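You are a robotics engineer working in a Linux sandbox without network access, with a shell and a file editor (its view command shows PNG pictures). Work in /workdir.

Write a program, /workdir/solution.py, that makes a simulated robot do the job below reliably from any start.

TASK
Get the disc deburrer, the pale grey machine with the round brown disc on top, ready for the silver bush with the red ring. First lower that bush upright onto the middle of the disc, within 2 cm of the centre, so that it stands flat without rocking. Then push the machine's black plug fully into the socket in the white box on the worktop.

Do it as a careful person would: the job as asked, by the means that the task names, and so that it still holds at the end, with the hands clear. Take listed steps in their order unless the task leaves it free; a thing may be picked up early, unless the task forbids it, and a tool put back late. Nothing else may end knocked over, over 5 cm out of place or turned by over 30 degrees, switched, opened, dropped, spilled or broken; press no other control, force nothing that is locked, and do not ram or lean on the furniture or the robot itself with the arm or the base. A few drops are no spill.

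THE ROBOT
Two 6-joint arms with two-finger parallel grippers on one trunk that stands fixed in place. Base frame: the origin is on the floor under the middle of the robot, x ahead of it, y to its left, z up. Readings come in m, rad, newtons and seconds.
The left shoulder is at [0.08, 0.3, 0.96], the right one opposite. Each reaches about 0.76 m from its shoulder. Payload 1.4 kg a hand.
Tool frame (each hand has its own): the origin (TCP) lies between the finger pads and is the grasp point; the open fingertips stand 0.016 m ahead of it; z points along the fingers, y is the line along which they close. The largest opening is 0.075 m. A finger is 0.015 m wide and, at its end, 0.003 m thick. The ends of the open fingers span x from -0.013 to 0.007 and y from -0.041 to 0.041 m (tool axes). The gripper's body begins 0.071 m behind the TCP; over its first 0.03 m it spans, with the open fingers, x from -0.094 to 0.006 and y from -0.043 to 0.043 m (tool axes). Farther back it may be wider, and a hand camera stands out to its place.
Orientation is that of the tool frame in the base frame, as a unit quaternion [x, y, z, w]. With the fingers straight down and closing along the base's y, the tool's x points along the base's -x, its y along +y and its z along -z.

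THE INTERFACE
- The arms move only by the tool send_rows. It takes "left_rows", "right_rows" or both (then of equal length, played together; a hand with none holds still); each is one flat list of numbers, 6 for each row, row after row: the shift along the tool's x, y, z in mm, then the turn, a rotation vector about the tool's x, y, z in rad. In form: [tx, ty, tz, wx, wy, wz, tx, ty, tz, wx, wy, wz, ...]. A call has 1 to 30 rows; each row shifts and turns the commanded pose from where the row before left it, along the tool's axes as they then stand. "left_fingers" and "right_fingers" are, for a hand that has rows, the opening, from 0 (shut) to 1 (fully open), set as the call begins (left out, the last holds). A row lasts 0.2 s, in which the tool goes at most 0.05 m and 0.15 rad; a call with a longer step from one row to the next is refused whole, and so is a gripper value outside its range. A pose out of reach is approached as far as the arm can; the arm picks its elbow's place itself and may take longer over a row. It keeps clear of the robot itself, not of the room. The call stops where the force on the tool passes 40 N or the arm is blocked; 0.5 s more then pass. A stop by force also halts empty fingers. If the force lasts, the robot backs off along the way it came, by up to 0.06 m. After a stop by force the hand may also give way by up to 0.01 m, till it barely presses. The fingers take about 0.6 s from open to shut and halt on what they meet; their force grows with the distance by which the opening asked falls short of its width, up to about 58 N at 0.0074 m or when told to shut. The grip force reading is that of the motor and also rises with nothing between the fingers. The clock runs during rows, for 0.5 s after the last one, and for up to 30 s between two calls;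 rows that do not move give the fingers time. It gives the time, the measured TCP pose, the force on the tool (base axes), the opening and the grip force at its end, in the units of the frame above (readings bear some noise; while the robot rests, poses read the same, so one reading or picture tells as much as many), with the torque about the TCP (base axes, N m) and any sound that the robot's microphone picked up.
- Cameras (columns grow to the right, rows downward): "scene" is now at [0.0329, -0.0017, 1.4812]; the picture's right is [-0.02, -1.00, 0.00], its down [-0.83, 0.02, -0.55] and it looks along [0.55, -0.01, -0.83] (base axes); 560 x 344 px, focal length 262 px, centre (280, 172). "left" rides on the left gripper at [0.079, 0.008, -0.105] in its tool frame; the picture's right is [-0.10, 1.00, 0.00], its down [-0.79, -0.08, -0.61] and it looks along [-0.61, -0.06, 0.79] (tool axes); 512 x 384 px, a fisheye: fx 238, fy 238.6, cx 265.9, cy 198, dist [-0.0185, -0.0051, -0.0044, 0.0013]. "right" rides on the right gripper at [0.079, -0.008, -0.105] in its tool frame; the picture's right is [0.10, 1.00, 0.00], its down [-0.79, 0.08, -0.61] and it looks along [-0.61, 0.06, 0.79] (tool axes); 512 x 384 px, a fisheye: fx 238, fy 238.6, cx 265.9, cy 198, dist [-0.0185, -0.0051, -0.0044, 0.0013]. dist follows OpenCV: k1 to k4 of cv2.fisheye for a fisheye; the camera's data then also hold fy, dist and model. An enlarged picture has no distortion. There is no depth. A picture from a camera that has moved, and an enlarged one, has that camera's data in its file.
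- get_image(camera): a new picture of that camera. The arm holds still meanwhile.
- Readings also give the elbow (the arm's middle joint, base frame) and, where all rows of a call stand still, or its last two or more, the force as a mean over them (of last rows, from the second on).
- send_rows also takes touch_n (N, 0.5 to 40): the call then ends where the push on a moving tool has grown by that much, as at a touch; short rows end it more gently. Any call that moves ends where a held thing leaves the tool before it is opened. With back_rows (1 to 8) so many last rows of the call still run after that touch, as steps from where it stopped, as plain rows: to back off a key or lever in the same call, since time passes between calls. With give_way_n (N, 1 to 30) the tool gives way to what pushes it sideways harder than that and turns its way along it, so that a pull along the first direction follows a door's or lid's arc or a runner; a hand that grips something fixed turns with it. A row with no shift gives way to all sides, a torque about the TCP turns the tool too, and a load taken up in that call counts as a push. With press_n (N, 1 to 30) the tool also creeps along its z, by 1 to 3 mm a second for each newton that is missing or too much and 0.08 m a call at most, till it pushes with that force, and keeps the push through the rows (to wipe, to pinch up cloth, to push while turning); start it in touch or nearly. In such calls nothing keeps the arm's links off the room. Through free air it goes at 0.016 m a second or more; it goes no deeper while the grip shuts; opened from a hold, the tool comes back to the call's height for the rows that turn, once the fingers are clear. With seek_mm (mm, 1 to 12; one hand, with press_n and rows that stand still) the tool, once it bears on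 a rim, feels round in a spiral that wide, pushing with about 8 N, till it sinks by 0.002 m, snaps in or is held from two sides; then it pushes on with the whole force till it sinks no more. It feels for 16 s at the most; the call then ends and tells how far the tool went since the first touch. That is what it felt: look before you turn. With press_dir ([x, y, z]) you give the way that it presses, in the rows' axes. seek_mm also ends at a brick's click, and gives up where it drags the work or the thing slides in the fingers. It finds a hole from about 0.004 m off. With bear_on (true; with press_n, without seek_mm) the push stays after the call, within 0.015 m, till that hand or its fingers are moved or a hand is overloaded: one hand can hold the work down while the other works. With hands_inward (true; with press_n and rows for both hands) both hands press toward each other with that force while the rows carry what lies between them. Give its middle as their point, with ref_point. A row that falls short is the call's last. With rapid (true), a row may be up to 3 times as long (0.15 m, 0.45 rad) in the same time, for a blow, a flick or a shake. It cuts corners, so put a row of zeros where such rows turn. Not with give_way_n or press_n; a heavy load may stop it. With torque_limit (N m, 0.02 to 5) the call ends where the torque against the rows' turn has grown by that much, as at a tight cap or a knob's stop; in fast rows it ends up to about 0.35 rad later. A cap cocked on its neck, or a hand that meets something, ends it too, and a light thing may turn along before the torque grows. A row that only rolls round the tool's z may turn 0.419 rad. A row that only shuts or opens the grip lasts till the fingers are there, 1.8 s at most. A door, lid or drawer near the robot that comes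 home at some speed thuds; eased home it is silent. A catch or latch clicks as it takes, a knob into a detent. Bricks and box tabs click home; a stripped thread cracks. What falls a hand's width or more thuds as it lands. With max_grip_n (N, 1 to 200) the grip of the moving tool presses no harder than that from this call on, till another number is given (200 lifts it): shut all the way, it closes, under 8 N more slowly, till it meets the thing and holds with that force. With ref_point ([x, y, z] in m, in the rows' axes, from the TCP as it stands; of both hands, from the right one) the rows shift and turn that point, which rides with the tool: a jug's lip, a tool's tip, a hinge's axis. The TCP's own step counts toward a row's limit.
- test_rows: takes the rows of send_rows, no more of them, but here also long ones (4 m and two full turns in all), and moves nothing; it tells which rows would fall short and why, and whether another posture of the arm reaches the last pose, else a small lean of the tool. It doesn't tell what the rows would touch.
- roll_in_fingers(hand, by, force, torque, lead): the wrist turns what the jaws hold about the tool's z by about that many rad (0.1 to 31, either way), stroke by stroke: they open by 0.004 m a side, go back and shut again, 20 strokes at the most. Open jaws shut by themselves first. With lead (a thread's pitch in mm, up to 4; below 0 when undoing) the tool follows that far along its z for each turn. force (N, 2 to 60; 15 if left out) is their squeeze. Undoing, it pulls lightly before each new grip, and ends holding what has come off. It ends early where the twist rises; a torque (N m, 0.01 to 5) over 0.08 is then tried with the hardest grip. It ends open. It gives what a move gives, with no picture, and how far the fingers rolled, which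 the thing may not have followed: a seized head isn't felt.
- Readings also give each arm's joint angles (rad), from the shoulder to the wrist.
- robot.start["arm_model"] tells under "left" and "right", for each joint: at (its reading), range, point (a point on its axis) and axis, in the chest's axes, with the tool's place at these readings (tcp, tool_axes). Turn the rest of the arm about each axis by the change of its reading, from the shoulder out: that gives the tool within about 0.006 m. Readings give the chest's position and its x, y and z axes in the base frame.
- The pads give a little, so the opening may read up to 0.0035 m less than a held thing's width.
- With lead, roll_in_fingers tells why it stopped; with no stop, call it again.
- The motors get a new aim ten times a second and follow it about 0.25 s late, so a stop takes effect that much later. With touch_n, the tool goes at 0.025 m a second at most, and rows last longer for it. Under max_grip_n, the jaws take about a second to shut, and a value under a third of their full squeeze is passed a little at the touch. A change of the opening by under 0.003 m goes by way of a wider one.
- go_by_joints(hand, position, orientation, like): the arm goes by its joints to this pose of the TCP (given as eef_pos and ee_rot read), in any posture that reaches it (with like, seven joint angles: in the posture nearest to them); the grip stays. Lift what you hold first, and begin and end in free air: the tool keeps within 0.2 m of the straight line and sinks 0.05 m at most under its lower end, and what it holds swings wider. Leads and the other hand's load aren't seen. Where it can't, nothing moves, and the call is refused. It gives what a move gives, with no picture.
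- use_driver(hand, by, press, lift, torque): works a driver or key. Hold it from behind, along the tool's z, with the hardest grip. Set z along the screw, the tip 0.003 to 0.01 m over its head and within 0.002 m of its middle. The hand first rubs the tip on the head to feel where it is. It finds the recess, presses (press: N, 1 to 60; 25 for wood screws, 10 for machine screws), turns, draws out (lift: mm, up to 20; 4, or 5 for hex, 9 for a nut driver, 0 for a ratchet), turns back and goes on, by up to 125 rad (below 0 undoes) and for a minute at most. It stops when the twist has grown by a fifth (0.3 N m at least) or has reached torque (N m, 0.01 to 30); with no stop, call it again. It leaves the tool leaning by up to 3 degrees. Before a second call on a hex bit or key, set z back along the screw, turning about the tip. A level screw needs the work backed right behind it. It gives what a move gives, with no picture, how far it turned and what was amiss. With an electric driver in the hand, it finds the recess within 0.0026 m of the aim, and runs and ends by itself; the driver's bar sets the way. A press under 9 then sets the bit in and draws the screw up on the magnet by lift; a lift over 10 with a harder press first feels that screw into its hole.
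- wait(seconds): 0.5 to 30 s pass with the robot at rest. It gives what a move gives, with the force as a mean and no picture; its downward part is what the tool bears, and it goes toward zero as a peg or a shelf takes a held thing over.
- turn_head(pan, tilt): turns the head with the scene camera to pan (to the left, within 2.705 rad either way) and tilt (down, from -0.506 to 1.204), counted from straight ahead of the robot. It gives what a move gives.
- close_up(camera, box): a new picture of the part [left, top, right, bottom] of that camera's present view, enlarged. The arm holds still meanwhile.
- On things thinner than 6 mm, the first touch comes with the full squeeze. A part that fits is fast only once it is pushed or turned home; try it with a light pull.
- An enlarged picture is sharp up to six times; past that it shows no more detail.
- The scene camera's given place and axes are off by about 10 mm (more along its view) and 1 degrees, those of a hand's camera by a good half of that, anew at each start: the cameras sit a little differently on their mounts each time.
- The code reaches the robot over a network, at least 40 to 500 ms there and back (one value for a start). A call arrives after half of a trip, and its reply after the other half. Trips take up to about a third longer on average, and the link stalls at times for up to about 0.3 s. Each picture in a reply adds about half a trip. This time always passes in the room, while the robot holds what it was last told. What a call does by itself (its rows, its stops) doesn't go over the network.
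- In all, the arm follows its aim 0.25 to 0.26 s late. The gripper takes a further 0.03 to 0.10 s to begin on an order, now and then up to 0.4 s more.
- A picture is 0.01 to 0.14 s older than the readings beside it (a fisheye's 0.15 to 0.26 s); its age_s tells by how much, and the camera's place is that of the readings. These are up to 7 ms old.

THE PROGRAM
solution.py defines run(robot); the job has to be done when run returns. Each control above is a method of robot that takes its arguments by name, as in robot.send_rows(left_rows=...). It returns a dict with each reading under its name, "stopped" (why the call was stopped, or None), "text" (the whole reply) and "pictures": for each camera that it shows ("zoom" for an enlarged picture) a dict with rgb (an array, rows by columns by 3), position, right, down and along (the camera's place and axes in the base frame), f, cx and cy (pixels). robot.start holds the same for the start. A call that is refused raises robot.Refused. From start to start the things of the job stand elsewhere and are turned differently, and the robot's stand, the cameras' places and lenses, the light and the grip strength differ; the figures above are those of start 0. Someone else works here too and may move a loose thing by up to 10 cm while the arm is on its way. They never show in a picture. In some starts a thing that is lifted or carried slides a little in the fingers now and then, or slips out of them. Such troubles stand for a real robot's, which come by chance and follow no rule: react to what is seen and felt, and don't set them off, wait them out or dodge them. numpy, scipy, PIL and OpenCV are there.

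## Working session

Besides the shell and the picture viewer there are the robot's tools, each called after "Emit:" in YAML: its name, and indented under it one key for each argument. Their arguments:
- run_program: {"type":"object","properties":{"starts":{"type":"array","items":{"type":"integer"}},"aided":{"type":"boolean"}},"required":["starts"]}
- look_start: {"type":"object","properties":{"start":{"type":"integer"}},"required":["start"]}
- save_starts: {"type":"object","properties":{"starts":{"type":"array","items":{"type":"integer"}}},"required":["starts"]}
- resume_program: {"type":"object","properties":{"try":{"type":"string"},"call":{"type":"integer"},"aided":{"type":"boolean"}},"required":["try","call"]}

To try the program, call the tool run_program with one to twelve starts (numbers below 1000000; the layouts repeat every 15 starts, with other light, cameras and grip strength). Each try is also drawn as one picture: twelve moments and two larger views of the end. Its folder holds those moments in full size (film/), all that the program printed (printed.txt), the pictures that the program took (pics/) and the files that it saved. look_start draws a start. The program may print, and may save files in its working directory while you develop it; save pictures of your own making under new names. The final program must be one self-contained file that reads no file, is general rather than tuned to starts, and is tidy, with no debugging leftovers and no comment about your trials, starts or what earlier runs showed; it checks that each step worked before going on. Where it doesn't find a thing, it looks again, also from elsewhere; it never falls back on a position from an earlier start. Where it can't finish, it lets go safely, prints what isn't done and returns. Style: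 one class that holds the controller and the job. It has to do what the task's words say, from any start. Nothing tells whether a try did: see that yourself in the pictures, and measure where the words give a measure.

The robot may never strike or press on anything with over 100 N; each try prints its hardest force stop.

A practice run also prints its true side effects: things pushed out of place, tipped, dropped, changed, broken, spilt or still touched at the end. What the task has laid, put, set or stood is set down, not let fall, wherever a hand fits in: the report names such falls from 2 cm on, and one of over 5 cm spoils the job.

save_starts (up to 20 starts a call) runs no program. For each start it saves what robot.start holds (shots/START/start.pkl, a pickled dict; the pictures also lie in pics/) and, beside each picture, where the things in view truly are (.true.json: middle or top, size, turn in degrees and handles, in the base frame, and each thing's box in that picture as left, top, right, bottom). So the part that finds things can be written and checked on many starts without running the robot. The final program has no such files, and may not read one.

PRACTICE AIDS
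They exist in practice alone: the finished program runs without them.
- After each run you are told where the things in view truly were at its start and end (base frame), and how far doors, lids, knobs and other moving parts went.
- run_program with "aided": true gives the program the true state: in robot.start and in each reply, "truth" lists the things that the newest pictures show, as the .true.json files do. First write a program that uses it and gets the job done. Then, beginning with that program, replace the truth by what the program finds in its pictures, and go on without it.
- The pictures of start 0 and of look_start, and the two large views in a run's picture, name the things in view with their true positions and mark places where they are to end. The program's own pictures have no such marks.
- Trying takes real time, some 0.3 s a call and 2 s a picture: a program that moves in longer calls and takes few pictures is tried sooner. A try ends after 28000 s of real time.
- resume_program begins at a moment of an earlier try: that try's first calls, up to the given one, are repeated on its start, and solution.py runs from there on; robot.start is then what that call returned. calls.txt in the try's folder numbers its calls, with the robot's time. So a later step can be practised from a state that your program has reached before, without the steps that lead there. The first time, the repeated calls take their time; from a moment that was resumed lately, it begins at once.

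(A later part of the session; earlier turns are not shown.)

```bash
cd /workdir/dev; cat p2.py
```

```text
# ---------------------------------------------------------------- the things (sizes in m)
# The plug's frame has its origin in the middle of the body, x along the row of pins, z up; the cord leaves along -y.

PLUG = np.array([0.0177, 0.0197, 0.012])        # half sizes of the plug's body
ROUNDING = 0.0056                               # of its edges
STUB = np.array([0, -0.033, 0.0018])            # the end of the stiff sleeve round the cord
PINS = 0.0312                                   # from the middle of the body to the tips of the pins
CORD_ROOT = np.array([0.058, -0.085, -0.076])   # where the cord leaves the machine, from the middle of the disc
CORD = 0.125                                    # how far the sleeve may go from there
DISC = 0.058                                    # radius
BUSH_HEIGHT, BARREL, NECK = 0.057, 0.0175, 0.013
RING = 0.047                                    # the red ring's height on the bush
BUSH_WEIGHT = 3.0                               # N


def blobs(mask):
    """The pixels of each connected patch, the largest first."""
    count, labels, stats, _ = cv2.connectedComponentsWithStats(mask.astype(np.uint8))
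    for k in sorted(range(1, count), key=lambda k: -stats[k, 4])[:8]:
        yield np.argwhere(labels == k)[:, ::-1].astype(float)


def facing(rows, eye):
    """Of a circle round an upright cylinder, the half toward the eye."""
    front = ((eye[..., None, :] - rows[..., :3]) * rows[..., 6:9]).sum(-1) > 0.25 * norm(eye[..., None, :2], axis=-1)
    return outline(rows[..., :3] + 0 * eye[..., None, :], rows[..., 3:6], rows[..., 6:9], rows[..., 9], front * rows[..., 10])


def machine_outline(eye):
    """Origin: the middle of the disc's top."""
    case = block(eye, -0.0512 * Z, (0.0795, 0.0847, 0.04), 0.012, 30, EITHER)
    case[..., 10] *= (case[..., 2] > -0.075) & ~shades(cuboid(pose(-0.006 * Z), (0.064, 0.064, 0.006)), eye, case[..., :3])
    return joined(case, circle(0 * Z, DISC, 48, EITHER), circle(0 * Z, 0.0067, 12, BRIGHT),
                  facing(circle(-0.011 * Z, 0.0643, 64, DARK), eye))


def find_discs(cam):
    """Where the middle of a round, level, brown disc may be."""
    r, g, b = np.moveaxis(cam["rgb"] / np.percentile(cam["rgb"], 90, (0, 1)), 2, 0)
    brown = (r - b > 0.13 * (r + 0.1)) & (g > 0.53 * r) & (g > 0.93 * b) & (r < 0.85)
    for pixels in blobs(cv2.morphologyEx(brown.astype(np.uint8), cv2.MORPH_OPEN, np.ones((3, 3)))):
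        rim = cv2.convexHull(pixels.astype(np.float32))[:, 0]
        if len(rim) > 7 and (ray(cam, rim)[:, 2] < -0.1).all():
            eye = at(cam["pose"])
            flat = on_level(cam, rim, eye[2] - 1)[:, :2].astype(np.float32)
            middle, radius = cv2.minEnclosingCircle(flat)
            if cv2.contourArea(flat) > 0.75 * np.pi * radius ** 2:
                place = eye + (np.r_[middle, eye[2] - 1] - eye) * DISC / radius
                if 0.6 < place[2] < 1.25:
                    yield place


def find_machine(cam, expected, sigma, span=0.04):
    """The machine, within span of where it is expected."""
    way, offsets = at(expected) - at(cam["pose"]), np.arange(-span, span, 0.004)
    swings = grid(offsets, offsets, np.array([-1, 0, 1]) * sigma[3] * norm(way)) @ axes(cam["pose"]).T / norm(way)
    places = at(cam["pose"]) + (turn(swings) @ way) * (1 + np.array([-0.4, 0, 0.4]) * span / norm(way))[:, None, None]
    poses = pose(places, turn(swings) @ axes(expected)).reshape(-1, 4, 4)
    guesses = [expected] + likeliest(cam, machine_outline, poses, 8, 0.002)
    return max((fit(cam, machine_outline, P, sigma, 0.006, expected) for P in guesses), key=merit)


def peaks(image, apart, least):
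    """The pixels where an image has a local maximum, the highest first."""
    spots = np.argwhere((image == cv2.dilate(image, np.ones((int(apart) | 1,) * 2))) & (image > least))
    return spots[np.argsort(-image[tuple(spots.T)]), ::-1].astype(float)


def socket_outline(eye):
    """Origin: the middle of the plate's top; the holes lie along y."""
    rim = block(eye, -0.005 * Z, (0.042, 0.042, 0.005), 0.003, 24, EITHER)
    rim[..., 10] *= (rim[..., 2] > -0.004) & (np.abs(rim[..., 5]) < 0.5)
    holes = [circle(side * 0.0095 * Y, 0.0028, 16, DARK) for side in (1, -1)]
    seams = [outline(out * 0.042 + np.linspace(-0.034, 0.034, 16)[:, None] * along - 0.0085 * Z + 0 * eye[..., None, :], along,
                     -Z, LINE, (eye @ out - 0.042 > 0.6 * eye[..., 2])[..., None]) for out, along in ((-X, Y), (Y, X), (-Y, X))]
    return joined(rim, circle(0 * Z, 0.02485, 48, LINE), *holes, *seams)


def find_socket(cam, expected, sigma, span=0.05):
    """The socket, from a pair of dark spots on a light ground, within span of where it is expected."""
    pixels, eye, grey = scale(cam, at(expected)), at(cam["pose"]), np.log(cam["grey"])
    disc = cv2.getStructuringElement(cv2.MORPH_ELLIPSE, (int(0.011 * pixels) | 1,) * 2)
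    ground = cv2.morphologyEx(grey, cv2.MORPH_CLOSE, disc)
    dark = cv2.GaussianBlur(ground - grey, (0, 0), 0.001 * pixels) * (ground > np.percentile(grey, 98) - 0.6)
    spots = peaks(dark, 0.005 * pixels, 0.03)
    spots = spots[norm(spots - project(cam, at(expected)), axis=1) < (span + 0.01) * pixels][:150]
    rays, poses = ray(cam, spots), []
    for tilt in about(cam["pose"][:3, 0], np.array([-1.5, -0.75, 0, 0.75, 1.5]) * np.degrees(sigma[3])):
        R = tilt @ axes(expected)
        flat = rays / np.maximum(-rays @ R[:, 2:], 0.02)
        a, b = np.triu_indices(len(flat), 1)
        line = (flat[a] - flat[b]) @ R
        places = eye + (flat[a] + flat[b]) / 2 * 0.019 / norm(line, axis=1, keepdims=True)
        angles = (np.degrees(np.arctan2(line[:, 1], line[:, 0])) % 180) - 90
        off = places - at(expected)
        near = (norm(off, axis=1) < span) & (np.abs(off[:, 2]) < 0.06) & (np.abs(angles) < 3 * np.degrees(sigma[5]) + 5)
        poses += list(pose(places[near], R @ about(Z, angles[near])))
    offsets = np.arange(-0.012, 0.013, 0.001)
    guesses = likeliest(cam, socket_outline, moved(expected, grid(offsets, offsets) @ cam["pose"][:3, :2].T), 2)
    guesses += likeliest(cam, socket_outline, np.array(poses), 4) if poses else []
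    return max((fit(cam, socket_outline, P, sigma, 0.004, expected) for P in guesses), key=merit)


def plate_colour(cam, socket):
    return np.percentile(sample(cam["rgb"], project(cam, apply(socket, 0.033 * about(Z, np.arange(12) * 30) @ X))), 65, 0)


def bush_outline(eye):
    """Origin: the middle of the foot."""
    bands = [facing(circle(h * Z, NECK, 32, RED), eye) for h in (RING - 0.0024, RING + 0.0025)]
    bands[0][..., 6:9], bands[1][..., 6:9] = -Z, Z
    top = joined(circle(BUSH_HEIGHT * Z, 0.00465, 12, DARK), circle(BUSH_HEIGHT * Z, 0.0127, 24, EITHER))
    top = outline(top[:, :3] + 0 * eye[..., None, :], top[:, 3:6], top[:, 6:9], top[:, 9],
                  eye[..., 2:] - BUSH_HEIGHT > 0.15 * norm(eye, axis=-1, keepdims=True))
    return joined(rod(eye, 0.002 * Z, 0.032 * Z, BARREL, 12, EITHER), rod(eye, 0.04 * Z, 0.055 * Z, NECK, 8, EITHER),
                  facing(circle(0.0005 * Z, BARREL, 32, EITHER), eye), top, *bands)


def bush_poses(cam, places, lying):
    """The bush standing or lying on these places, as far as nothing hides them."""
    for screen in cam["screens"]:
        places = places[~shades(screen, at(cam["pose"]), places + BARREL * Z)]
    if not lying:
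        return pose(places)
    return (pose(places[:, None] + BARREL * Z, about(Z, np.arange(0, 360, 15)) @ about(Y, 90)) @ pose(-0.025 * Z)).reshape(-1, 4, 4)


def find_bush(cam, poses, sigma):
    """The likeliest of these poses of the bush: red on its ring, and neither above nor below it."""
    if not len(poses):
        return NOTHING
    toward = apply(inv(poses), at(cam["pose"]))
    around = about(Z, np.degrees(np.arctan2(toward[:, 1:2], toward[:, :1])) + (-45, -20, 0, 20, 45)) @ X * NECK
    below, ring, above = [project(cam, apply(poses, around + h * Z)) for h in (RING - 0.006, RING, RING + 0.006)]
    red = sample(cam["red"], ring)
    band = np.minimum(red - sample(cam["red"], below), red - sample(cam["red"], above)).mean(1) * within(cam, ring).all(1)
    poses = poses[band > max(0.06, 0.5 * band.max())]
    guesses = likeliest(cam, bush_outline, poses, 4) if len(poses) else []
    return max((fit(cam, bush_outline, P, sigma, 0.004) for P in guesses), key=merit, default=NOTHING)


def find_bin(cam, table, R, height=0.09):
    """A box, turned like R, round the largest red thing on the worktop."""
    for pixels in blobs(cam["red"] > 0.3):
        ends = [on_level(cam, pixels, z) @ R for z in (table, table + height)]
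        low, high = np.max([e.min(0) for e in ends], 0)[:2], np.min([e.max(0) for e in ends], 0)[:2]
        if (high - low > 0.05).all():
            return [(pose(np.r_[(R @ np.r_[low + high, 0])[:2] / 2, table + height / 2], R), np.r_[high - low, height] / 2)]
    return []


def plug_body(eye, n=5):
    """The silhouette, and the edges between the lighter top and the sides."""
    inner, rim = PLUG - ROUNDING, block(eye, 0 * Z, PLUG, ROUNDING, n, EITHER)
    above = (eye[..., 2] - PLUG[2]) / norm(eye, axis=-1)
    rim[..., 10] *= np.where((rim[..., 8] > 0.7) & (np.abs(above[..., None] - 0.1) < 0.2), 0.5, 1)
    parts = [rim]
    for side, along in ((X, Y), (-X, Y), (Y, X), (-Y, X)):
        middle = inner * (side + Z) + ROUNDING * (np.sin(0.5) * side + np.cos(0.5) * Z)
        shown = ((eye - middle) @ side > 0.25 * norm(eye, axis=-1)) & (above > 0)
        points = np.linspace(middle - inner * along, middle + inner * along, n) + 0 * eye[..., None, :]
        parts.append(outline(points, along, side - Z, BRIGHT, 0.6 * shown[..., None]))
    return joined(*parts)


def plug_outline(eye):
    body = plug_body(eye, 16)
    body[..., 10] *= ~shades(cuboid(pose(STUB + 0.005 * Y), (0.005, 0.009, 0.005)), eye, body[..., :3])
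    pins = [rod(eye, x * X - 0.013 * Z, x * X - 0.028 * Z, 0.0024, 9, EITHER) for x in (-0.0095, 0.0095)]
    rest = joined(rod(eye, STUB + 0.011 * Y, STUB, 0.0053, 7, EITHER), circle(STUB, 0.0053, 12, EITHER, Y), *pins)
    rest[..., 10] *= ~shades(cuboid(np.eye(4), PLUG), eye, rest[..., :3])
    return joined(body, rest)


def leanings(least, most):
    """Turns about level axes, within this range of degrees."""
    steps = np.arange(-105, 106, 15) * (1 + least / 150)
    turns = grid(steps, steps, [0])
    return turn(np.radians(turns[(least <= norm(turns, axis=1)) & (norm(turns, axis=1) <= most)]))


def resting(places, R):
    """Poses of the plug, turned by each R, with its lowest point at each place's height."""
    ends = np.vstack([grid((-0.0095, 0.0095), [0], [-PINS]), grid((-0.018, 0.018), (-0.02, 0.02), (-0.012, 0.012))])
    R = R.reshape(-1, 3, 3)
    return pose(places[:, None] - (R[:, 2] @ ends.T).min(1)[:, None] * Z, R).reshape(-1, 4, 4)


def plainness(cam, poses, white, screens=()):
    """How far the faces of a plug at these poses would be dark, colourless and even (0 to 1)."""
    eye, spots = at(cam["pose"]), grid([1], (-1, 0, 1), (-1, 0, 1))
    toward = unit(((eye - at(poses))[:, None] @ axes(poses))[:, 0])
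    faces = np.array([np.roll(spots, k, 1) * (PLUG - 0.006 * (np.arange(3) != k)) for k in range(3)])
    points = apply(poses, (faces * np.sign(toward)[:, None, None]).reshape(-1, 27, 3))
    uv = project(cam, points)
    weight = np.repeat(toward ** 2 / PLUG, 9, 1) * within(cam, uv)
    for screen in [*cam["screens"], *screens]:
        weight *= ~shades(screen, eye, points)
    colour = (sample(cam["rgb"], uv).reshape(-1, 3, 9, 3) + 10) / (white + 10)
    level = colour.mean(-1)
    uneven, tinted = np.log(level / np.median(level, -1, keepdims=True)), np.ptp(colour, axis=-1) / level
    plain = np.exp(-(uneven / 0.2) ** 2 - (tinted / 0.3) ** 2) * (level < 0.62)
    return (plain.reshape(-1, 27) * weight).sum(1) / (weight.sum(1) + 1e-9)


def plug_guesses(cam, poses, white, count, turns=(0, 90, 180, 270)):
    """Of many poses of the plug, the few that suit the picture best, each with the cord leaving to several sides."""
    poses = poses[sample(cam["grey"], project(cam, at(poses))) < 0.65 * white.mean()]
    if not len(poses):
        return []
    plain = np.concatenate([plainness(cam, part, white) for part in np.array_split(poses, len(poses) // 5000 + 1)])
    use = plain >= 0.6 * plain.max()
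    return [P @ pose(0 * Z, about(Z, k)) for P in likeliest(cam, plug_body, poses[use], count, 0.0011, plain[use]) for k in turns]


def find_plug(cam, guesses, white, sigma, expected, trust):
    """The best fit from these guesses. Nearness to the expected pose counts by trust, and so does little lean from it."""
    fits = []
    for P in guesses + [expected]:
        near = trust and norm(twist(expected, P) / spread(0.016, 40)) < 1
        found = dict(fit(cam, plug_outline, P, sigma, 0.003, expected if near else P, 0.0004), worth=-np.inf)
        if found["score"]:
            P, change = found["pose"], twist(expected, found["pose"])
            plain = plainness(cam, P[None], white, [cuboid(P @ pose(STUB + 0.005 * Y), (0.007, 0.009, 0.007))])[0]
            found["worth"] = (merit(found) * plain ** 0.5 - 0.12 * min(30, tilt(inv(expected) @ P)) - 130 * change[2]
                              + trust * np.exp(-norm(change / spread(0.012, 25)) ** 2))
        fits.append(found)
    global ALL; ALL = fits  # dev
    return max(fits, key=lambda found: found["worth"])


def draped_side(cam, plug):
    """The side (1 or -1, else 0) on which the cord shows as a dark band across the plug's top."""
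    x, y = np.linspace(0.004, 0.012, 5), np.linspace(-0.013, -0.005, 5)
    front, *corners = [np.log(sample(cam["grey"], project(cam, apply(plug, grid(xs, ys, [PLUG[2]])))))
                       for xs, ys in ((np.r_[-x, x], -y), (x, y), (-x, y))]
    dark = np.median(front) - np.percentile(corners, 15, axis=1)
    return int(np.sign(dark[0] - dark[1])) if dark.max() > 0.4 else 0


def find_fingertip(cam, tip, direction):
    """The pixel where a dark finger ends, near the tip's expected place."""
    uv, pixels = project(cam, tip), scale(cam, tip)
    along = unit(project(cam, tip + 0.001 * direction) - uv)
    off = norm(np.dstack(np.indices(cam["grey"].shape)[::-1]) - uv, axis=2) / pixels
    dark, light = np.percentile(cam["grey"][off < 0.022], [2, 70])
    for finger in blobs((cam["grey"] < (dark + light) / 2) & (off < 0.04) & (light > 2 * dark)):
        end = finger[finger @ along > (finger @ along).max() - 0.001 * pixels]
        return end.mean(0) + along * ((end @ along).max() - end.mean(0) @ along)
```

```bash
cd /workdir/dev; cat p3.py p4.py
```

```text
# ---------------------------------------------------------------- the arm and the hand

JOINTS = [0, 1, 3, 4, 5, 6]                         # the readings that are real joints
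STIFFNESS = np.array([80, 80, 80, 10, 10, 10.0])    # N m / rad
ELBOW_STEP = 0.05                                   # a row's change of 1 / elbow angle; faster, the arm trails its readings
GIVE = 0.0004                                       # m / N: how far the arm bends without the readings showing it
FULL = 0.075                                        # the widest opening


def hand_pose(place, azimuth, lean, roll=0):
    """Fingers leaning forward from straight down, toward the azimuth; without roll they close level (degrees)."""
    return pose(place, about(Z, azimuth) @ about(X, roll) @ about(-Y, lean) @ np.diag([-1.0, 1, -1]))


def raised(hand, way):
    """A hand's pose moved upward in the plane of its pads."""
    return moved(hand, way * unit(Z - hand[:3, 1] * hand[2, 1]))


def heading(direction):
    return np.degrees(np.arctan2(direction[..., 1], direction[..., 0]))


def tilt(P):
    return np.degrees(np.arccos(np.clip(P[..., 2, 2], -1, 1)))


def levelled(P):
    """P set upright by the least turn."""
    axis = np.cross(P[..., :3, 2], Z)
    return moved(P, 0, unit(axis) * np.radians(tilt(P))[..., None])


def forward(arm, q):
    """The tool's pose and Jacobian at joint angles q."""
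    P, points, lines = np.eye(4), [], []
    for k in range(6):
        points.append(apply(P, arm["point"][k]) + 0 * q[..., :3])
        lines.append(axes(P) @ arm["axis"][k] + 0 * q[..., :3])
        R = turn((q[..., k, None] - arm["at"][k]) * arm["axis"][k])
        P = P @ pose(arm["point"][k] - R @ arm["point"][k], R)
    P, points, lines = P @ arm["tool"], np.stack(points, -2), np.stack(lines, -2)
    return P, np.concatenate([np.cross(lines, at(P)[..., None, :] - points), lines], -1).swapaxes(-1, -2)


def solve(arm, goals, margin):
    """Joint angles, a margin short of their limits, that bring the tool to these poses' places, turned most like them."""
    low, high = arm["range"].T + [[0, 0, 0.42, 0, 0, 0], [0] * 6] + np.outer([margin, -margin], [1, 1, 1, 1, 1, 0.3])
    q = arm["at"] + 0 * at(goals)[..., :1]
    for lever in np.geomspace(0.3, 0.015, 18):
        (P, J), over = forward(arm, q), np.clip(q, low, high) - q
        weight = np.r_[1, 1, 1, lever, lever, 2.5 * lever]
        miss, J = twist(P, goals) * weight, J * weight[:, None]
        stiffness = J.swapaxes(-1, -2) @ J + np.eye(6) * ((over != 0) + 0.01 * lever ** 2)[..., None]
        step = np.linalg.solve(stiffness, J.swapaxes(-1, -2) @ miss[..., None] + over[..., None])[..., 0]
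        q = q + step / np.maximum(1, np.abs(step).max(-1, keepdims=True) / 0.4)
    return q


def feasible(arm, goals, margin, point=np.zeros(3)):
    """These poses, turned about a point of the tool as far as the arm needs to reach them."""
    arm, goals = dict(arm, tool=arm["tool"] @ pose(point)), goals @ pose(point)
    nearest = forward(arm, solve(arm, goals, margin))[0]
    miss = at(goals) - at(nearest)
    return moved(nearest, miss * (norm(miss, axis=-1, keepdims=True) < 0.003)) @ pose(-point)


def stages(start, end, shift, angle, eased=False, least=0):
    """Poses on the straight way to the end, in steps of at most this shift and angle."""
    way = twist(start, end)
    count = int(max(norm(way[:3]) / shift, norm(way[3:]) / angle, least) * (1.5 if eased else 1)) + 1
    share = np.linspace(0, 1, count + 1)[1:, None]
    share = share ** 2 * (3 - 2 * share) if eased else share
    return list(moved(start, share * way[:3], share * way[3:]))


def hand_points(width):
    """Points on the fingers, the gripper's body and its camera, in the tool frame."""
    z, share, outer, side = grid(np.linspace(0.016, -0.06, 9), (0, 0.33, 0.67, 1), (0, 1), (1, -1)).T
    back = np.interp(z, (-0.045, -0.035, 0.016), (-0.093, -0.053, -0.005))
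    fingers = np.stack([0.007 + share * (back - 0.007), side * outer * (0.008 - 0.31 * z), z], 1)
    body = grid((-0.094, -0.044, 0.006), (-0.045, 0, 0.045), (-0.071, -0.1, -0.15))
    points = np.vstack([fingers, body, grid((0.071, 0.093), (-0.02, 0.02), (-0.101, -0.123)), [[0.04, 0, -0.112]]])
    return points + np.multiply.outer(width, np.outer(np.r_[side, np.zeros(len(points) - len(side))], Y / 2))


def hand_solids(P, width):
    """What a hand at this pose hides from a camera: two wedges and the gripper's body."""
    z, share, outer = grid((0.016, -0.05), (0, 1), (0, 1)).T
    finger = np.stack([0.007 - share * (0.012 + 1.08 * (0.016 - z)), width / 2 + outer * (0.008 - 0.31 * z), z], 1)
    wedges = [ConvexHull(apply(P, finger * [1, side, 1])).equations for side in (1, -1)]
    body = cuboid(P @ pose([-0.044, 0, -0.14]), (0.05, 0.055, 0.095))
    return [np.unique(planes.round(7), axis=0) for planes in wedges] + [body]


def on_pad(points):
    """How far points, given in the tool frame, lie inside the outline of the pads."""
    x, z = 0.007 - points[..., 0], 0.016 - points[..., 2]
    return np.minimum(np.minimum(x, z), (0.012 + 0.9 * z - x) / np.hypot(1, 0.9))


def plug_grips(draped):
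    """Ways to hold the plug: on its flanks, over a diagonal, or on its ends beside the sleeve. Where the cord folds
    back over the top (draped: to which side), it must not come between the fingers, and the sleeve's end is free to grip.
    Gives the hand's poses in the plug's frame, its turn from the cord's heading, and what speaks against each."""
    body = PLUG * grid(*[np.linspace(-1, 1, 11)] * 3)
    sleeve = (STUB + np.outer((0, 0.004, 0.008), Y)[:, None] + 0.0053 * about(Y, np.arange(0, 360, 30)) @ X).reshape(-1, 3)
    cord = grid([0.019 * draped], np.linspace(-0.02, -0.008, 4), (0, 0.012))
    kinds = [(0, 0, False)] + [(side * swivel, drawback, tip) for side in (1, -1) for swivel, drawback, tip in (
        (35, 1.3, False), (41, 0.9, False), (48, 0.7, False), (53, 0.8, False), (58, 1.1, False), (90, 0, False),
        (62, 1.3, True), (66, 1.0, True)) if (draped if tip else side != -draped)]
    lean, depth, ahead = np.meshgrid(np.arange(-15, 66, 5), np.arange(0.002, 0.015, 0.003), np.arange(-30, 21) / 1000, indexing="ij")
    grips = []
    for swivel, drawback, tip in kinds:
        forth, across = about(Z, swivel) @ -Y, about(Z, swivel) @ X
        solid, spared = (np.vstack([body, sleeve]), cord) if tip else (body, np.vstack([sleeve, cord]))
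        low, high = (solid @ across).min(), (solid @ across).max()
        ends = ahead[..., None] * forth - depth[..., None] * Z + (low + high) / 2 * across
        hands = hand_pose(ends, swivel - 90, lean) @ pose([-0.007, 0, -0.016])
        cost = drawback + (depth / 0.03) ** 2 + ((lean - 35) / np.where(lean > 35, 24, 60)) ** 2
        for touched in (solid[solid @ across < low + 0.0005], solid[solid @ across > high - 0.0005]):
            inside = on_pad(apply(inv(hands), touched))
            share = (1 / (1 + np.exp((0.002 - inside) / 0.001))).mean(-1)
            cost += 3 * np.exp(-inside.max(-1) / 0.002) + 0.008 / (share + 0.02) ** 2
        in_way = spared[(spared @ across < low + 0.001) | (spared @ across > high - 0.001)]
        cost += 1.5 * np.exp(on_pad(apply(inv(hands), in_way)).max(-1, initial=-1) / 0.0015)
        best = cost == cost.min(-1, keepdims=True)
        grips.append((hands[best], np.full(best.sum(), swivel), cost[best]))
    return [np.concatenate(part) for part in zip(*grips)]


def breadth(held):
    """The opening that just takes in a plug at this pose in the tool frame."""
    return 2 * (np.abs(held[..., 1, :3]) @ PLUG + np.abs(held[..., 1, 3]))


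def clearance(poses, width, boxes):
    points = apply(poses, hand_points(width))
    return np.min([distance(box, points).min(-1) for box in boxes], 0)


def arm_model(start, hand):
    model, chest = start["arm_model"][hand], pose(start["chest position"], np.transpose(start["chest axes"]))
    part = {key: np.array(model[key], float)[JOINTS] for key in ("at", "range", "point", "axis")}
    tool = pose(model["tcp"], Rotation.from_matrix(np.transpose(model["tool_axes"])).as_matrix())
    return dict(part, point=apply(chest, part["point"]), axis=unit(part["axis"] @ axes(chest).T), tool=chest @ tool)


class Job:
    """Moves both arms and does the job. Places are given in the frame that the head's camera sees."""

    def __init__(self, robot):
        self.robot, self.now = robot, dict(robot.start)
        self.wide = robot.start["pictures"]["scene"]
        hands = ("left", "right")
        self.arm = {hand: arm_model(robot.start, hand) for hand in hands}
        self.aim = {hand: self.read(hand) for hand in hands}        # the commanded pose
        self.home = dict(self.aim)
        self.fisheye = {hand: robot.start["pictures"][hand] for hand in hands}
        self.mount = {hand: inv(self.read(hand)) @ camera(self.fisheye[hand])["pose"] for hand in hands}
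        self.lens_shift = {hand: np.zeros(3) for hand in hands}     # where its camera truly sits on the hand
        self.fault = {hand: np.zeros(9) for hand in hands}          # errors of six joints and of the frame's origin
        self.doubt = {hand: np.diag(np.r_[np.radians([1, 1, 1.5, 3.5, 3, 2.5]), [0.015] * 3] ** 2) for hand in hands}
        self.force = dict.fromkeys(hands, 0.0)                      # upward, N
        self.boxes, self.white, self.snapped, self.plug, self.unrest = {}, {}, False, np.eye(4), 0

    # ------------------------------------------------------------ moving

    def read(self, hand):
        return pose(self.now[hand + "_eef_pos"], Rotation.from_quat(self.now[hand + "_ee_rot"]).as_matrix())

    def joints(self, hand):
        return np.array(self.now[hand + "_joint angles"])[JOINTS]

    def width(self, hand):
        return self.now[hand + "_gripper_width"]

    def effect(self, hand, q):
        """How the nine errors shift and turn the tool."""
        return np.hstack([forward(self.arm[hand], q)[1], np.eye(6, 3)])

    def where(self, hand):
        """The tool's pose, corrected by what its camera has seen."""
        off = self.effect(hand, self.joints(hand)) @ self.fault[hand]
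        return moved(self.read(hand), off[:3], off[3:])

    def send(self, hand, aims, opening=None, **options):
        """Play one row to each of these commanded poses. Tells whether all were played."""
        if opening is not None:
            options[hand + "_fingers"] = float(np.clip(opening / FULL, 0, 1))
        for first in range(0, len(aims), 30):
            part, before = np.array(aims[first:first + 30]), self.joints(hand)
            steps = twist(np.eye(4), inv(np.concatenate([[self.aim[hand]], part[:-1]])) @ part)
            reply = self.robot.send_rows(**{hand + "_rows": (steps * spread(1000, np.degrees(1))).ravel().tolist()}, **options)
            self.now.update(reply)
            self.snapped |= "snap" in str(reply.get("heard"))
            self.unrest = min(2, 0.6 + 4 * abs(1 / self.joints(hand)[2] - 1 / before[2]))
            self.doubt[hand] += np.diag(np.r_[0.03 * (self.joints(hand) - before), 0, 0, 0] ** 2)
            if reply["stopped"]:
                self.aim[hand], self.force[hand] = self.read(hand), 0.0
                return False
            self.aim[hand] = part[-1]
        return True

    def glide(self, hand, aims, speed=0.15, **options):
        """Take the command through these poses on straight lines, easing in and out, and rest."""
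        path, rows = [self.aim[hand]], [self.aim[hand]]
        for aim in aims:
            path += stages(path[-1], aim, 0.2 * speed, min(0.13, 1.2 * speed), True)
        swings = np.abs(np.diff(1 / solve(self.arm[hand], np.array(path), 0.03)[:, 2])) / ELBOW_STEP
        for aim, swing in zip(feasible(self.arm[hand], np.array(path[1:]), 0.03), swings):
            rows += stages(rows[-1], aim, 0.048, 0.145, least=swing)
        return self.send(hand, rows[1:] + rows[-1:] * int(min(6, 1 + swings.sum() / 3)), **options)

    def aim_for(self, hand, goal):
        """The command under which the tool truly stands at the goal and exerts the force that is set."""
        q = solve(self.arm[hand], goal, 0)
        off = self.effect(hand, q) @ self.fault[hand]
        return self.loaded(hand, moved(goal, -off[:3], -off[3:]), q, self.force[hand] * Z)

    def loaded(self, hand, aim, q, force):
        """A command with the lead that the soft joints, at angles q, need for this force."""
        P, J = forward(self.arm[hand], q)
        lead = twist(P, forward(self.arm[hand], q + J[:3].T @ force / STIFFNESS)[0])
        return moved(aim, lead[:3], lead[3:])

    def exert(self, hand, force, **options):
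        """Make the tool bear a weight where it is, or with a negative force, press down."""
        change, self.force[hand] = force - self.force[hand], force
        return self.glide(hand, [self.loaded(hand, self.aim[hand], self.joints(hand), change * Z)], **options)

    def set_down(self, hand):
        """Let the soft joints give their load over to what is just beneath, then stop pressing."""
        for _ in range(12):
            self.exert(hand, self.force[hand] - 0.8, speed=0.03)
            if self.aim[hand][2, 3] < self.read(hand)[2, 3] - 0.005:
                break
        self.force[hand] = 0.0
        self.glide(hand, [self.read(hand)], 0.05)

    def ease(self, hand):
        """Go from pressing to barely touching, without lifting what was pressed."""
        here, self.force[hand] = moved(self.where(hand), -GIVE * self.force[hand] * Z), -1.5
        self.go(hand, here)

    def go(self, hand, *goals, **options):
        """Go to these poses. Near full stretch the joints' friction reads as a great force: such a stop is not final."""
        for goal in goals:
            for tries in range(4):
                if self.glide(hand, [self.aim_for(hand, goal)], **options):
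                    break
                if tries == 3 or self.joints(hand)[2] > 0.7:
                    return False
        return True

    def settle(self, hand, goal, within=0.0015, tries=6, point=np.zeros(3), speed=0.05):
        """Lead the command beyond the goal till the soft joints have brought a point of the tool there."""
        for done in range(tries + 1):
            miss = twist(self.where(hand) @ pose(point), goal @ pose(point))
            if norm(miss[:3] / within) < 1 and norm(miss[3:]) < 0.02:
                return True
            miss[2] *= 0.75 if miss[2] < 0 else 1
            aim = moved(self.aim[hand] @ pose(point), miss[:3], miss[3:]) @ pose(-point)
            if done == tries or norm(at(aim) - at(self.aim_for(hand, goal))) > 0.04:
                return False
            self.glide(hand, [aim], speed)

    def fingers(self, hand, opening, **options):
        self.send(hand, [self.aim[hand]] * 4, opening, **options)
        return self.width(hand)

    def reachable(self, hand, goals, point=np.zeros(3), margin=0.1):
        """These poses, turned about a point of the tool as far as the arm needs."""
        arm, shift = dict(self.arm[hand], at=self.arm[hand]["at"] - self.fault[hand][:6]), self.fault[hand][6:]
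        return moved(feasible(arm, moved(goals, -shift), margin, point), shift)

    def crowding(self, poses, opening):
        """How near the hand comes to the things at these poses; 1 is a touch."""
        return np.exp(-clearance(poses, opening, self.boxes.values()) / 0.005)

    def strain(self, hand, poses, opening, rise=0.03):
        """How near these poses, and those a little higher, come to the arm's limits and to the things; 1 is too near."""
        both = np.stack([poses, moved(poses, rise * Z)])
        short = norm(twist(both, self.reachable(hand, both, margin=0.3)), axis=-1).max(0)
        return (short / 0.1) ** 2 + 1.5 * self.crowding(poses, opening)

    # ------------------------------------------------------------ looking

    def surface(self, centre, span, step):
        """Points on whatever is uppermost, within span of a centre."""
        offsets = np.arange(-span, span + step / 2, step)
        points = grid(centre[0] + offsets, centre[1] + offsets, [self.table])
        for P, half in (box for name, box in self.boxes.items() if name != "bin"):
            over = (np.abs(apply(inv(P), points)[:, :2]) < half[:2]).all(1)
            points[over, 2] = np.maximum(points[over, 2], P[2, 3] + half[2])
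        return points

    def screens(self, *names):
        return [cuboid(*self.boxes[name]) for name in names if name in self.boxes]

    def close_up(self, name, low, high, size):
        low, high = np.clip(low, 0, size - 20), np.clip(high, 20, size)
        box = [int(v) for v in np.r_[low, np.maximum(high, low + 20)]]
        return camera(self.robot.close_up(camera=name, box=box)["pictures"]["zoom"])

    def head_view(self, point, span):
        """An enlarged picture from the head, span metres wide round a point."""
        cam = camera(self.wide)
        half = span / 2 * scale(cam, point) * cam["size"] / cam["size"][0]
        return self.close_up("scene", project(cam, point) - half, project(cam, point) + half, cam["size"])

    def face(self, pan, down):
        self.now.update(self.robot.turn_head(pan=float(pan), tilt=float(down)))
        self.wide = self.robot.get_image(camera="scene")["pictures"]["scene"]

    def hand_view(self, hand, points, margin=0.012):
        """An enlarged picture from a hand, once it has come to rest, that takes in these points."""
        if self.unrest:
            self.now.update(self.robot.wait(seconds=float(self.unrest)))
            self.unrest = 0
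        lens, shift = self.fisheye[hand], pose(self.lens_shift[hand])
        seen = apply(inv(self.where(hand) @ shift @ self.mount[hand]), np.atleast_2d(points))
        angles = np.arccos(unit(seen)[:, 2:]) * unit(seen[:, :2])
        uv, pad = [lens["cx"], lens["cy"]] + lens["f"] * angles, lens["f"] * margin / norm(seen, axis=1, keepdims=True)
        low, high = (uv - pad).min(0), (uv + pad).max(0)
        size = np.array(lens["rgb"].shape[1::-1])
        half = np.clip((high - low).max() / 2, 45, 160)
        middle = np.clip((low + high) / 2, half, size - half)
        cam = self.close_up(hand, middle - half, middle + half, size)
        cam["pose"] = self.where(hand) @ shift @ inv(self.read(hand)) @ cam["pose"]
        cam["screens"] = hand_solids(self.where(hand), self.width(hand))[:2]
        return cam

    def calibrate(self, hand, side):
        """Find where the camera sits on the hand, from the open fingertips against the light room."""
        self.glide(hand, [hand_pose(at(self.home[hand]) + [-0.025, 0, 0.095], 0, 15)])
        for lean, azimuth in ((70, 0), (75, 20), (75, -20), (65, 35)):
            self.go(hand, hand_pose([0.46, side * 0.28, self.table + 0.23], side * azimuth, lean), opening=FULL)
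            tips = apply(self.where(hand), grid([0.007], np.array([-1, 1]) * (self.width(hand) / 2 + 0.0015), [0.016]))
            cam = self.hand_view(hand, tips, 0.025)
            spots = [find_fingertip(cam, tip, axes(self.where(hand)) @ [0.4, 0, 1]) for tip in tips]
            if all(spot is not None for spot in spots):
                across = np.array([np.eye(3) - np.outer(d, d) for d in ray(cam, np.array(spots))])
                eye = np.linalg.solve(across.sum(0), (across @ tips[..., None]).sum(0)[:, 0])
                if norm(across @ (tips - eye)[..., None], axis=1).max() < 0.0015 and norm(eye - at(cam["pose"])) < 0.03:
                    self.lens_shift[hand] = (eye - at(cam["pose"])) @ axes(self.where(hand))
                    return
        raise RuntimeError(f"the {hand} camera does not show the fingertips")

    def bearings(self, hand, cam, finder, known, least):
        """Correct the hand's pose by a fixed thing whose pose is known. Gives that thing's pose in the picture, or None."""
        doubt = self.doubt[hand] + np.diag(np.r_[np.radians([0.1, 0.1, 0.1, 0.4, 0.3, 0.3]), [0.0015] * 3] ** 2)
        H = self.effect(hand, self.joints(hand))
        H[:3] += np.cross(H[3:].T, at(known) - at(self.where(hand))).T
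        sigma = np.sqrt(np.diag(H @ doubt @ H.T)) + spread(0.004, 1)
        found = finder(cam, known, sigma, min(0.08, 2.5 * sigma[:3].max() + 0.01))
        if found["score"] < least or found["shown"] < 0.25:
            return None
        noise = inv(found["info"] + np.diag(spread(0.1, 30) ** -2.0)) + np.diag(spread(0.0002, 0.3) ** 2)
        gain = doubt @ H.T @ inv(H @ doubt @ H.T + noise)
        self.fault[hand] += gain @ twist(found["pose"], known)
        self.doubt[hand] = doubt - gain @ H @ doubt
        return found["pose"]

    def survey(self):
        """Find the machine, the socket and the bin from the head."""
        for pan, down in ((None, None), (0, 0.8), (0.6, 0.8), (-0.6, 0.8), (0, 0.45), (1.2, 0.8), (-1.2, 0.8)):
            if pan is not None:
                self.face(pan, down)
            for disc in find_discs(camera(self.wide)):
                way = disc - 0.05 * Z - self.wide["position"]
                self.face(np.radians(heading(way)), np.arctan2(-way[2], norm(way[:2])))
                if self.survey_round(disc):
                    return
        raise RuntimeError("the deburrer and its socket are not to be seen")

    def survey_round(self, disc):
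        whole = self.head_view(disc - 0.05 * Z, 0.8)
        socket = find_socket(whole, pose(disc - 0.057 * Z), spread((0.3, 0.3, 0.03), (1.5, 1.5, 30)), 0.3)
        if socket["score"] < 0.3:
            return False
        socket = find_socket(self.head_view(at(socket["pose"]), 0.25), socket["pose"], spread(0.02, (1.5, 1.5, 5)), 0.03)
        if socket["score"] < 0.55:
            return False
        self.socket = levelled(socket["pose"])
        self.table, R = self.socket[2, 3] - 0.039, axes(self.socket)
        cam = self.head_view(disc - 0.03 * Z, 0.4)
        disc = on_level(cam, project(cam, disc), self.table + 0.096)
        machine = find_machine(cam, pose(disc, R), spread((0.02, 0.02, 0.002), (1, 1, 3)), 0.03)
        if machine["score"] < 0.5:
            return False
        self.machine = levelled(machine["pose"])
        self.boxes = dict(table=(self.socket @ pose([0.32, 0.15, -0.089]), (0.4, 0.6, 0.05)),
                          socket=(self.socket @ pose(-0.0195 * Z), (0.042, 0.042, 0.0195)),
                          case=(self.machine @ pose(-0.0535 * Z), (0.08, 0.085, 0.0425)),
                          disc=(self.machine @ pose(-0.005 * Z), (0.06, 0.06, 0.005)))
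        self.boxes.update(zip(["bin"], find_bin(whole, self.table, R)))
        return True

    def park(self, hand):
        """Take a hand back over the things, to beside its place at the start."""
        here = self.where(hand)
        side = np.sign(self.home[hand][1, 3])
        clear = hand_pose([0.42, side * 0.3, self.table + 0.22], 0, 50)
        self.go(hand, moved(here, max(0, self.table + 0.2 - here[2, 3]) * Z - 0.04 * unit(here[:3, 2] * [1, 1, 0])), clear)
```

```bash
cd /workdir/dev; cat p5.py
```

```text
    # ------------------------------------------------------------ the bush (left hand)

    def machine_bearings(self):
        corners = apply(self.machine, grid((-0.08, 0.08), (-0.085, 0.085), (-0.06, 0)))
        self.bearings("left", self.hand_view("left", corners, 0.02), find_machine, self.machine, 0.6)

    def bush_from_head(self):
        """Search the worktop round the machine, with the hand aside."""
        for place, azimuth in (([-0.18, 0.22, 0.12], -25), ([-0.2, 0.38, 0.14], -35), ([-0.22, 0.1, 0.16], 0)):
            self.go("left", self.reachable("left", hand_pose(at(self.machine) + place, azimuth, 45)))
            self.tag = 'first'  # dev
            self.machine_bearings()
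            for side in (0.1, 0.25, -0.1):
                centre = at(self.machine) + [-0.03, side, -0.06]
                cam = self.head_view(centre, 0.45)
                cam["screens"] = self.screens("case", "bin")
                for lying, step in ((False, 0.002), (True, 0.003)):
                    poses = bush_poses(cam, self.surface(centre, 0.2, step), lying)
                    found = find_bush(cam, poses, spread((0.01, 0.01, 0.003), (2, 2, 5)))
                    if found["score"] > 0.58:
                        return found["pose"]
        raise RuntimeError("the bush is not to be seen")

    def bush_at_hand(self, expected, span, degrees):
        """The bush as the left camera sees it, near an expected pose, or None."""
        cam = self.hand_view("left", apply(expected, np.outer((0, BUSH_HEIGHT), Z)), 0.025 + span)
        offsets, turns = np.linspace(-span, span, 13), np.radians(np.linspace(-degrees, degrees, 7))
        middle = pose(BUSH_HEIGHT / 2 * Z)
        poses = moved(expected @ middle, grid(offsets, offsets, offsets)[:, None], np.outer(turns, self.where("left")[:3, 1]))
        found = find_bush(cam, poses.reshape(-1, 4, 4) @ inv(middle), spread(0.006, 3))
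        self.say('bush %.2f %.2f' % (found['score'], found['shown']))  # dev
        return found["pose"] if found["score"] > 0.45 else None

    def plan_bush(self, bush):
        """The hand's pose on the bush, as low as there is room for, from which it also reaches the disc."""
        height, azimuth, lean = np.meshgrid((0.025, 0.031, 0.049), np.arange(-80, 51, 5), np.arange(25, 71, 5), indexing="ij")
        grips, ends = [hand_pose(at(P) + height[..., None] * Z, azimuth, lean) @ pose(-0.003 * Z) for P in (bush, self.machine)]
        cost = self.strain("left", grips, 0.048, 0.12) + self.strain("left", ends, 0.048).min(1, keepdims=True)
        cost += (azimuth / 250) ** 2 + ((lean - 45) / 45) ** 2 + (height - 0.025) / 0.02
        self.say('plan bush', np.round(cost.min(), 2), [v.flat[cost.argmin()] for v in (height, azimuth, lean)], loud=True)  # dev
        return grips.reshape(-1, 4, 4)[cost.argmin()]

    def plan_righting(self, bush):
        """The hand's pose on the neck of the lying bush, with the pads clear of the barrel so that it can swing."""
        along = unit(bush[:3, 2] * [1, 1, 0])
        back, askew, lean, roll = grid((0, 180), np.arange(-20, 21, 10), np.arange(0, 66, 5), np.arange(-25, 26, 5)).T
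        neck, azimuth = apply(bush, RING * Z), heading(along) + back + askew
        below = about(Z, azimuth) @ about(X, roll) @ (-0.008 * Z)
        grips = hand_pose(neck + below, azimuth, lean, roll) @ pose([-0.007, 0, -0.016])
        pad = grid(np.linspace(-0.045, 0.007, 53), [0], np.linspace(-0.024, 0.016, 41))
        pad = apply(inv(bush) @ grips, pad[on_pad(pad) > -0.0005])
        lowest = np.where(norm(pad[..., :2], axis=-1) < 0.012, pad[..., 2], np.inf).min(1)
        grips = moved(grips, np.outer(0.04 - lowest, along))
        cost = self.strain("left", grips, 0.038, 0.06) + (askew / 15) ** 2 + (roll / 20) ** 2 + ((lean - 20 - back / 6) / 45) ** 2
        self.say('plan righting', np.round(cost.min(), 2), [v[cost.argmin()] for v in (azimuth, askew, lean, roll)], loud=True)  # dev
        return grips[cost.argmin()]

    def reach_bush(self, bush, grip, opening):
        """Bring the open fingers round the bush, looking at it on the way down. Tells whether it was still there."""
        self.go("left", self.reachable("left", moved(grip, max(0.05, self.table + 0.16 - grip[2, 3]) * Z)), opening=opening)
        for rise, span in ((0.05, 0.014), (0.025, 0.008)):
            hover = self.reachable("left", raised(grip, rise))
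            self.go("left", hover, speed=0.08)
            self.settle("left", hover, (0.002, 0.002, 0.004), 4)
            self.tag = 'rise %g' % rise  # dev
            seen = self.bush_at_hand(bush, span, 3)
            if seen is None:
                return False
            shift = apply(seen, BUSH_HEIGHT / 2 * Z) - apply(bush, BUSH_HEIGHT / 2 * Z)
            self.say('bush shift', _mm(shift), 'tilt %.1f' % tilt(seen), self.true(BUSH))  # dev
            bush, grip = moved(bush, shift), moved(grip, shift)
        self.settle("left", self.reachable("left", raised(grip, 0.012)), (0.002, 0.002, 0.005), 3)
        self.settle("left", self.reachable("left", grip), 0.002)
        self.bush_held = inv(self.where("left")) @ bush
        return True

    def holds_bush(self):
        return 2 * NECK - 0.006 < self.width("left") < 2 * BARREL + 0.003

    def swing_bush(self, grip, angle):
        """From this grip on the lying bush, take its neck so many degrees over the edge of its foot.
        As far as there is room, the hand turns along and levels its fingers."""
        bush, shares = grip @ self.bush_held, np.linspace(0, angle / 90, 4)
        neck, edge = apply(bush, 0.05 * Z), at(bush) - BARREL * Z
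        pivot, across = apply(inv(grip), neck), unit(np.cross(neck - edge, Z))
        helping = np.cross(grip[:3, 1], across) * np.sign(grip[:3, 1] @ across) + 0.3 * across
        swing = pose(edge, about(across, angle)) @ pose(-edge)
        goals = moved(grip @ pose(pivot), apply(swing, neck) - neck, np.outer(shares, helping)) @ pose(-pivot)
        cost = self.strain("left", goals, 2 * NECK) + (norm(helping) * (1 - shares) / 0.4) ** 2
        goal, self.force["left"] = self.reachable("left", goals[cost.argmin()], pivot), 1.0 * (angle > 0)
        self.go("left", goal, speed=0.04)
        self.settle("left", goal, 0.003, 3, pivot)
        self.say('arc', angle, self.width('left'), self.true(BUSH), loud=True)  # dev
        return swing @ bush

    def right_bush(self, bush):
        """Stand the lying bush up, with a squeeze that lifts its neck and yet lets it swing."""
        if not self.reach_bush(bush, self.plan_righting(bush), 0.04):
            return
        grip, opening = self.where("left"), 2 * NECK - 0.0009
        for _ in range(4):
            self.fingers("left", opening)
            self.tag = 'swung'  # dev
            seen = self.bush_at_hand(self.swing_bush(grip, 25), 0.012, 25)
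            if seen is None or tilt(seen) < 81:
                for angle in (45, 62, 76, 88):
                    self.swing_bush(grip, angle)
                return
            opening += 0.00025 * np.sign(seen[2, 3] - self.table - BARREL - 0.008)
            self.swing_bush(grip, 0)
            self.fingers("left", 0.032)

    def set_bush(self):
        """Grip the bush, carry it over the machine and lower it onto the middle of the disc. Tells whether it got there."""
        self.fingers("left", 0)
        self.say('bush width %.1f' % (1000 * self.width('left')), self.true(BUSH), loud=True)  # dev
        here = self.where("left")
        bush, self.force["left"] = here @ self.bush_held, BUSH_WEIGHT
        if not self.holds_bush() or not self.go("left", moved(here, (self.machine[2, 3] + 0.025 - bush[2, 3]) * Z), speed=0.1):
            return False
        turns = np.arange(-100, 101, 5)
        for _ in range(2):
            self.tag = 'held'  # dev
            bush = self.bush_at_hand(self.where("left") @ self.bush_held, 0.012, 20)
            if bush is None or not self.holds_bush():
                return False
            self.say('in hand', _mm(twist(self.where('left') @ self.bush_held, bush)), self.width('left'), self.true(BUSH), loud=True)  # dev
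            self.bush_held = inv(self.where("left")) @ bush
            ends = pose(at(self.machine), about(Z, turns) @ axes(levelled(bush))) @ inv(self.bush_held)
            end = ends[np.argmin(self.strain("left", ends, FULL) + (turns / 300) ** 2)]
            over = moved(end, max(0.025, self.machine[2, 3] + 0.05 - (end @ self.mount["left"])[2, 3]) * Z)
            if len(turns) > 1:
                if not self.go("left", over, speed=0.1):
                    return False
                self.settle("left", over, 0.004, 2)
                self.machine_bearings()
                turns = np.zeros(1)
        self.go("left", moved(end, 0.018 * Z), speed=0.05)
        self.settle("left", moved(end, 0.012 * Z), (0.002, 0.002, 0.004), 3)
        self.settle("left", moved(end, 0.005 * Z), (0.002, 0.002, 0.003), 3)
        self.say('low', self.true(BUSH), loud=True)  # dev
        if not self.holds_bush():
            return False
        self.set_down("left")
        self.say('down', _mm(twist(end, self.where('left'))), self.true(BUSH), loud=True)  # dev
        self.fingers("left", FULL)
        return True

    def let_go(self, hand, opening, rise):
        """Open the fingers and lift them clear."""
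        self.fingers(hand, opening)
        self.force[hand], here = 0.0, self.where(hand)
        self.go(hand, self.reachable(hand, moved(here, rise * Z - 0.015 * unit(here[:3, 2] * [1, 1, 0]))), speed=0.08)

    def stand_bush(self):
        self.calibrate("left", 1)
        for _ in range(10):
            bush = self.bush_from_head()
            self.say('bush from head', _mm(at(bush) - at(self.machine)), self.true(BUSH), loud=True)  # dev
            if norm(at(bush) - at(self.machine)) < 0.014 and tilt(bush) < 8:
                self.boxes["bush"] = (bush @ pose(BUSH_HEIGHT / 2 * Z), (BARREL, BARREL, BUSH_HEIGHT / 2))
                return
            if tilt(bush) > 45:
                self.right_bush(bush)
            elif self.reach_bush(bush, self.plan_bush(bush), 0.052) and self.set_bush():
                self.go("left", raised(self.where("left"), 0.015) @ pose(-0.06 * Z), speed=0.08)
                continue
            self.say('failed', self.width('left'), self.true(BUSH), loud=True)  # dev
            self.let_go("left", 0.052, max(0.02, self.table + 0.18 - self.where("left")[2, 3]))
        raise RuntimeError("the bush does not stand on the middle of the disc")
```

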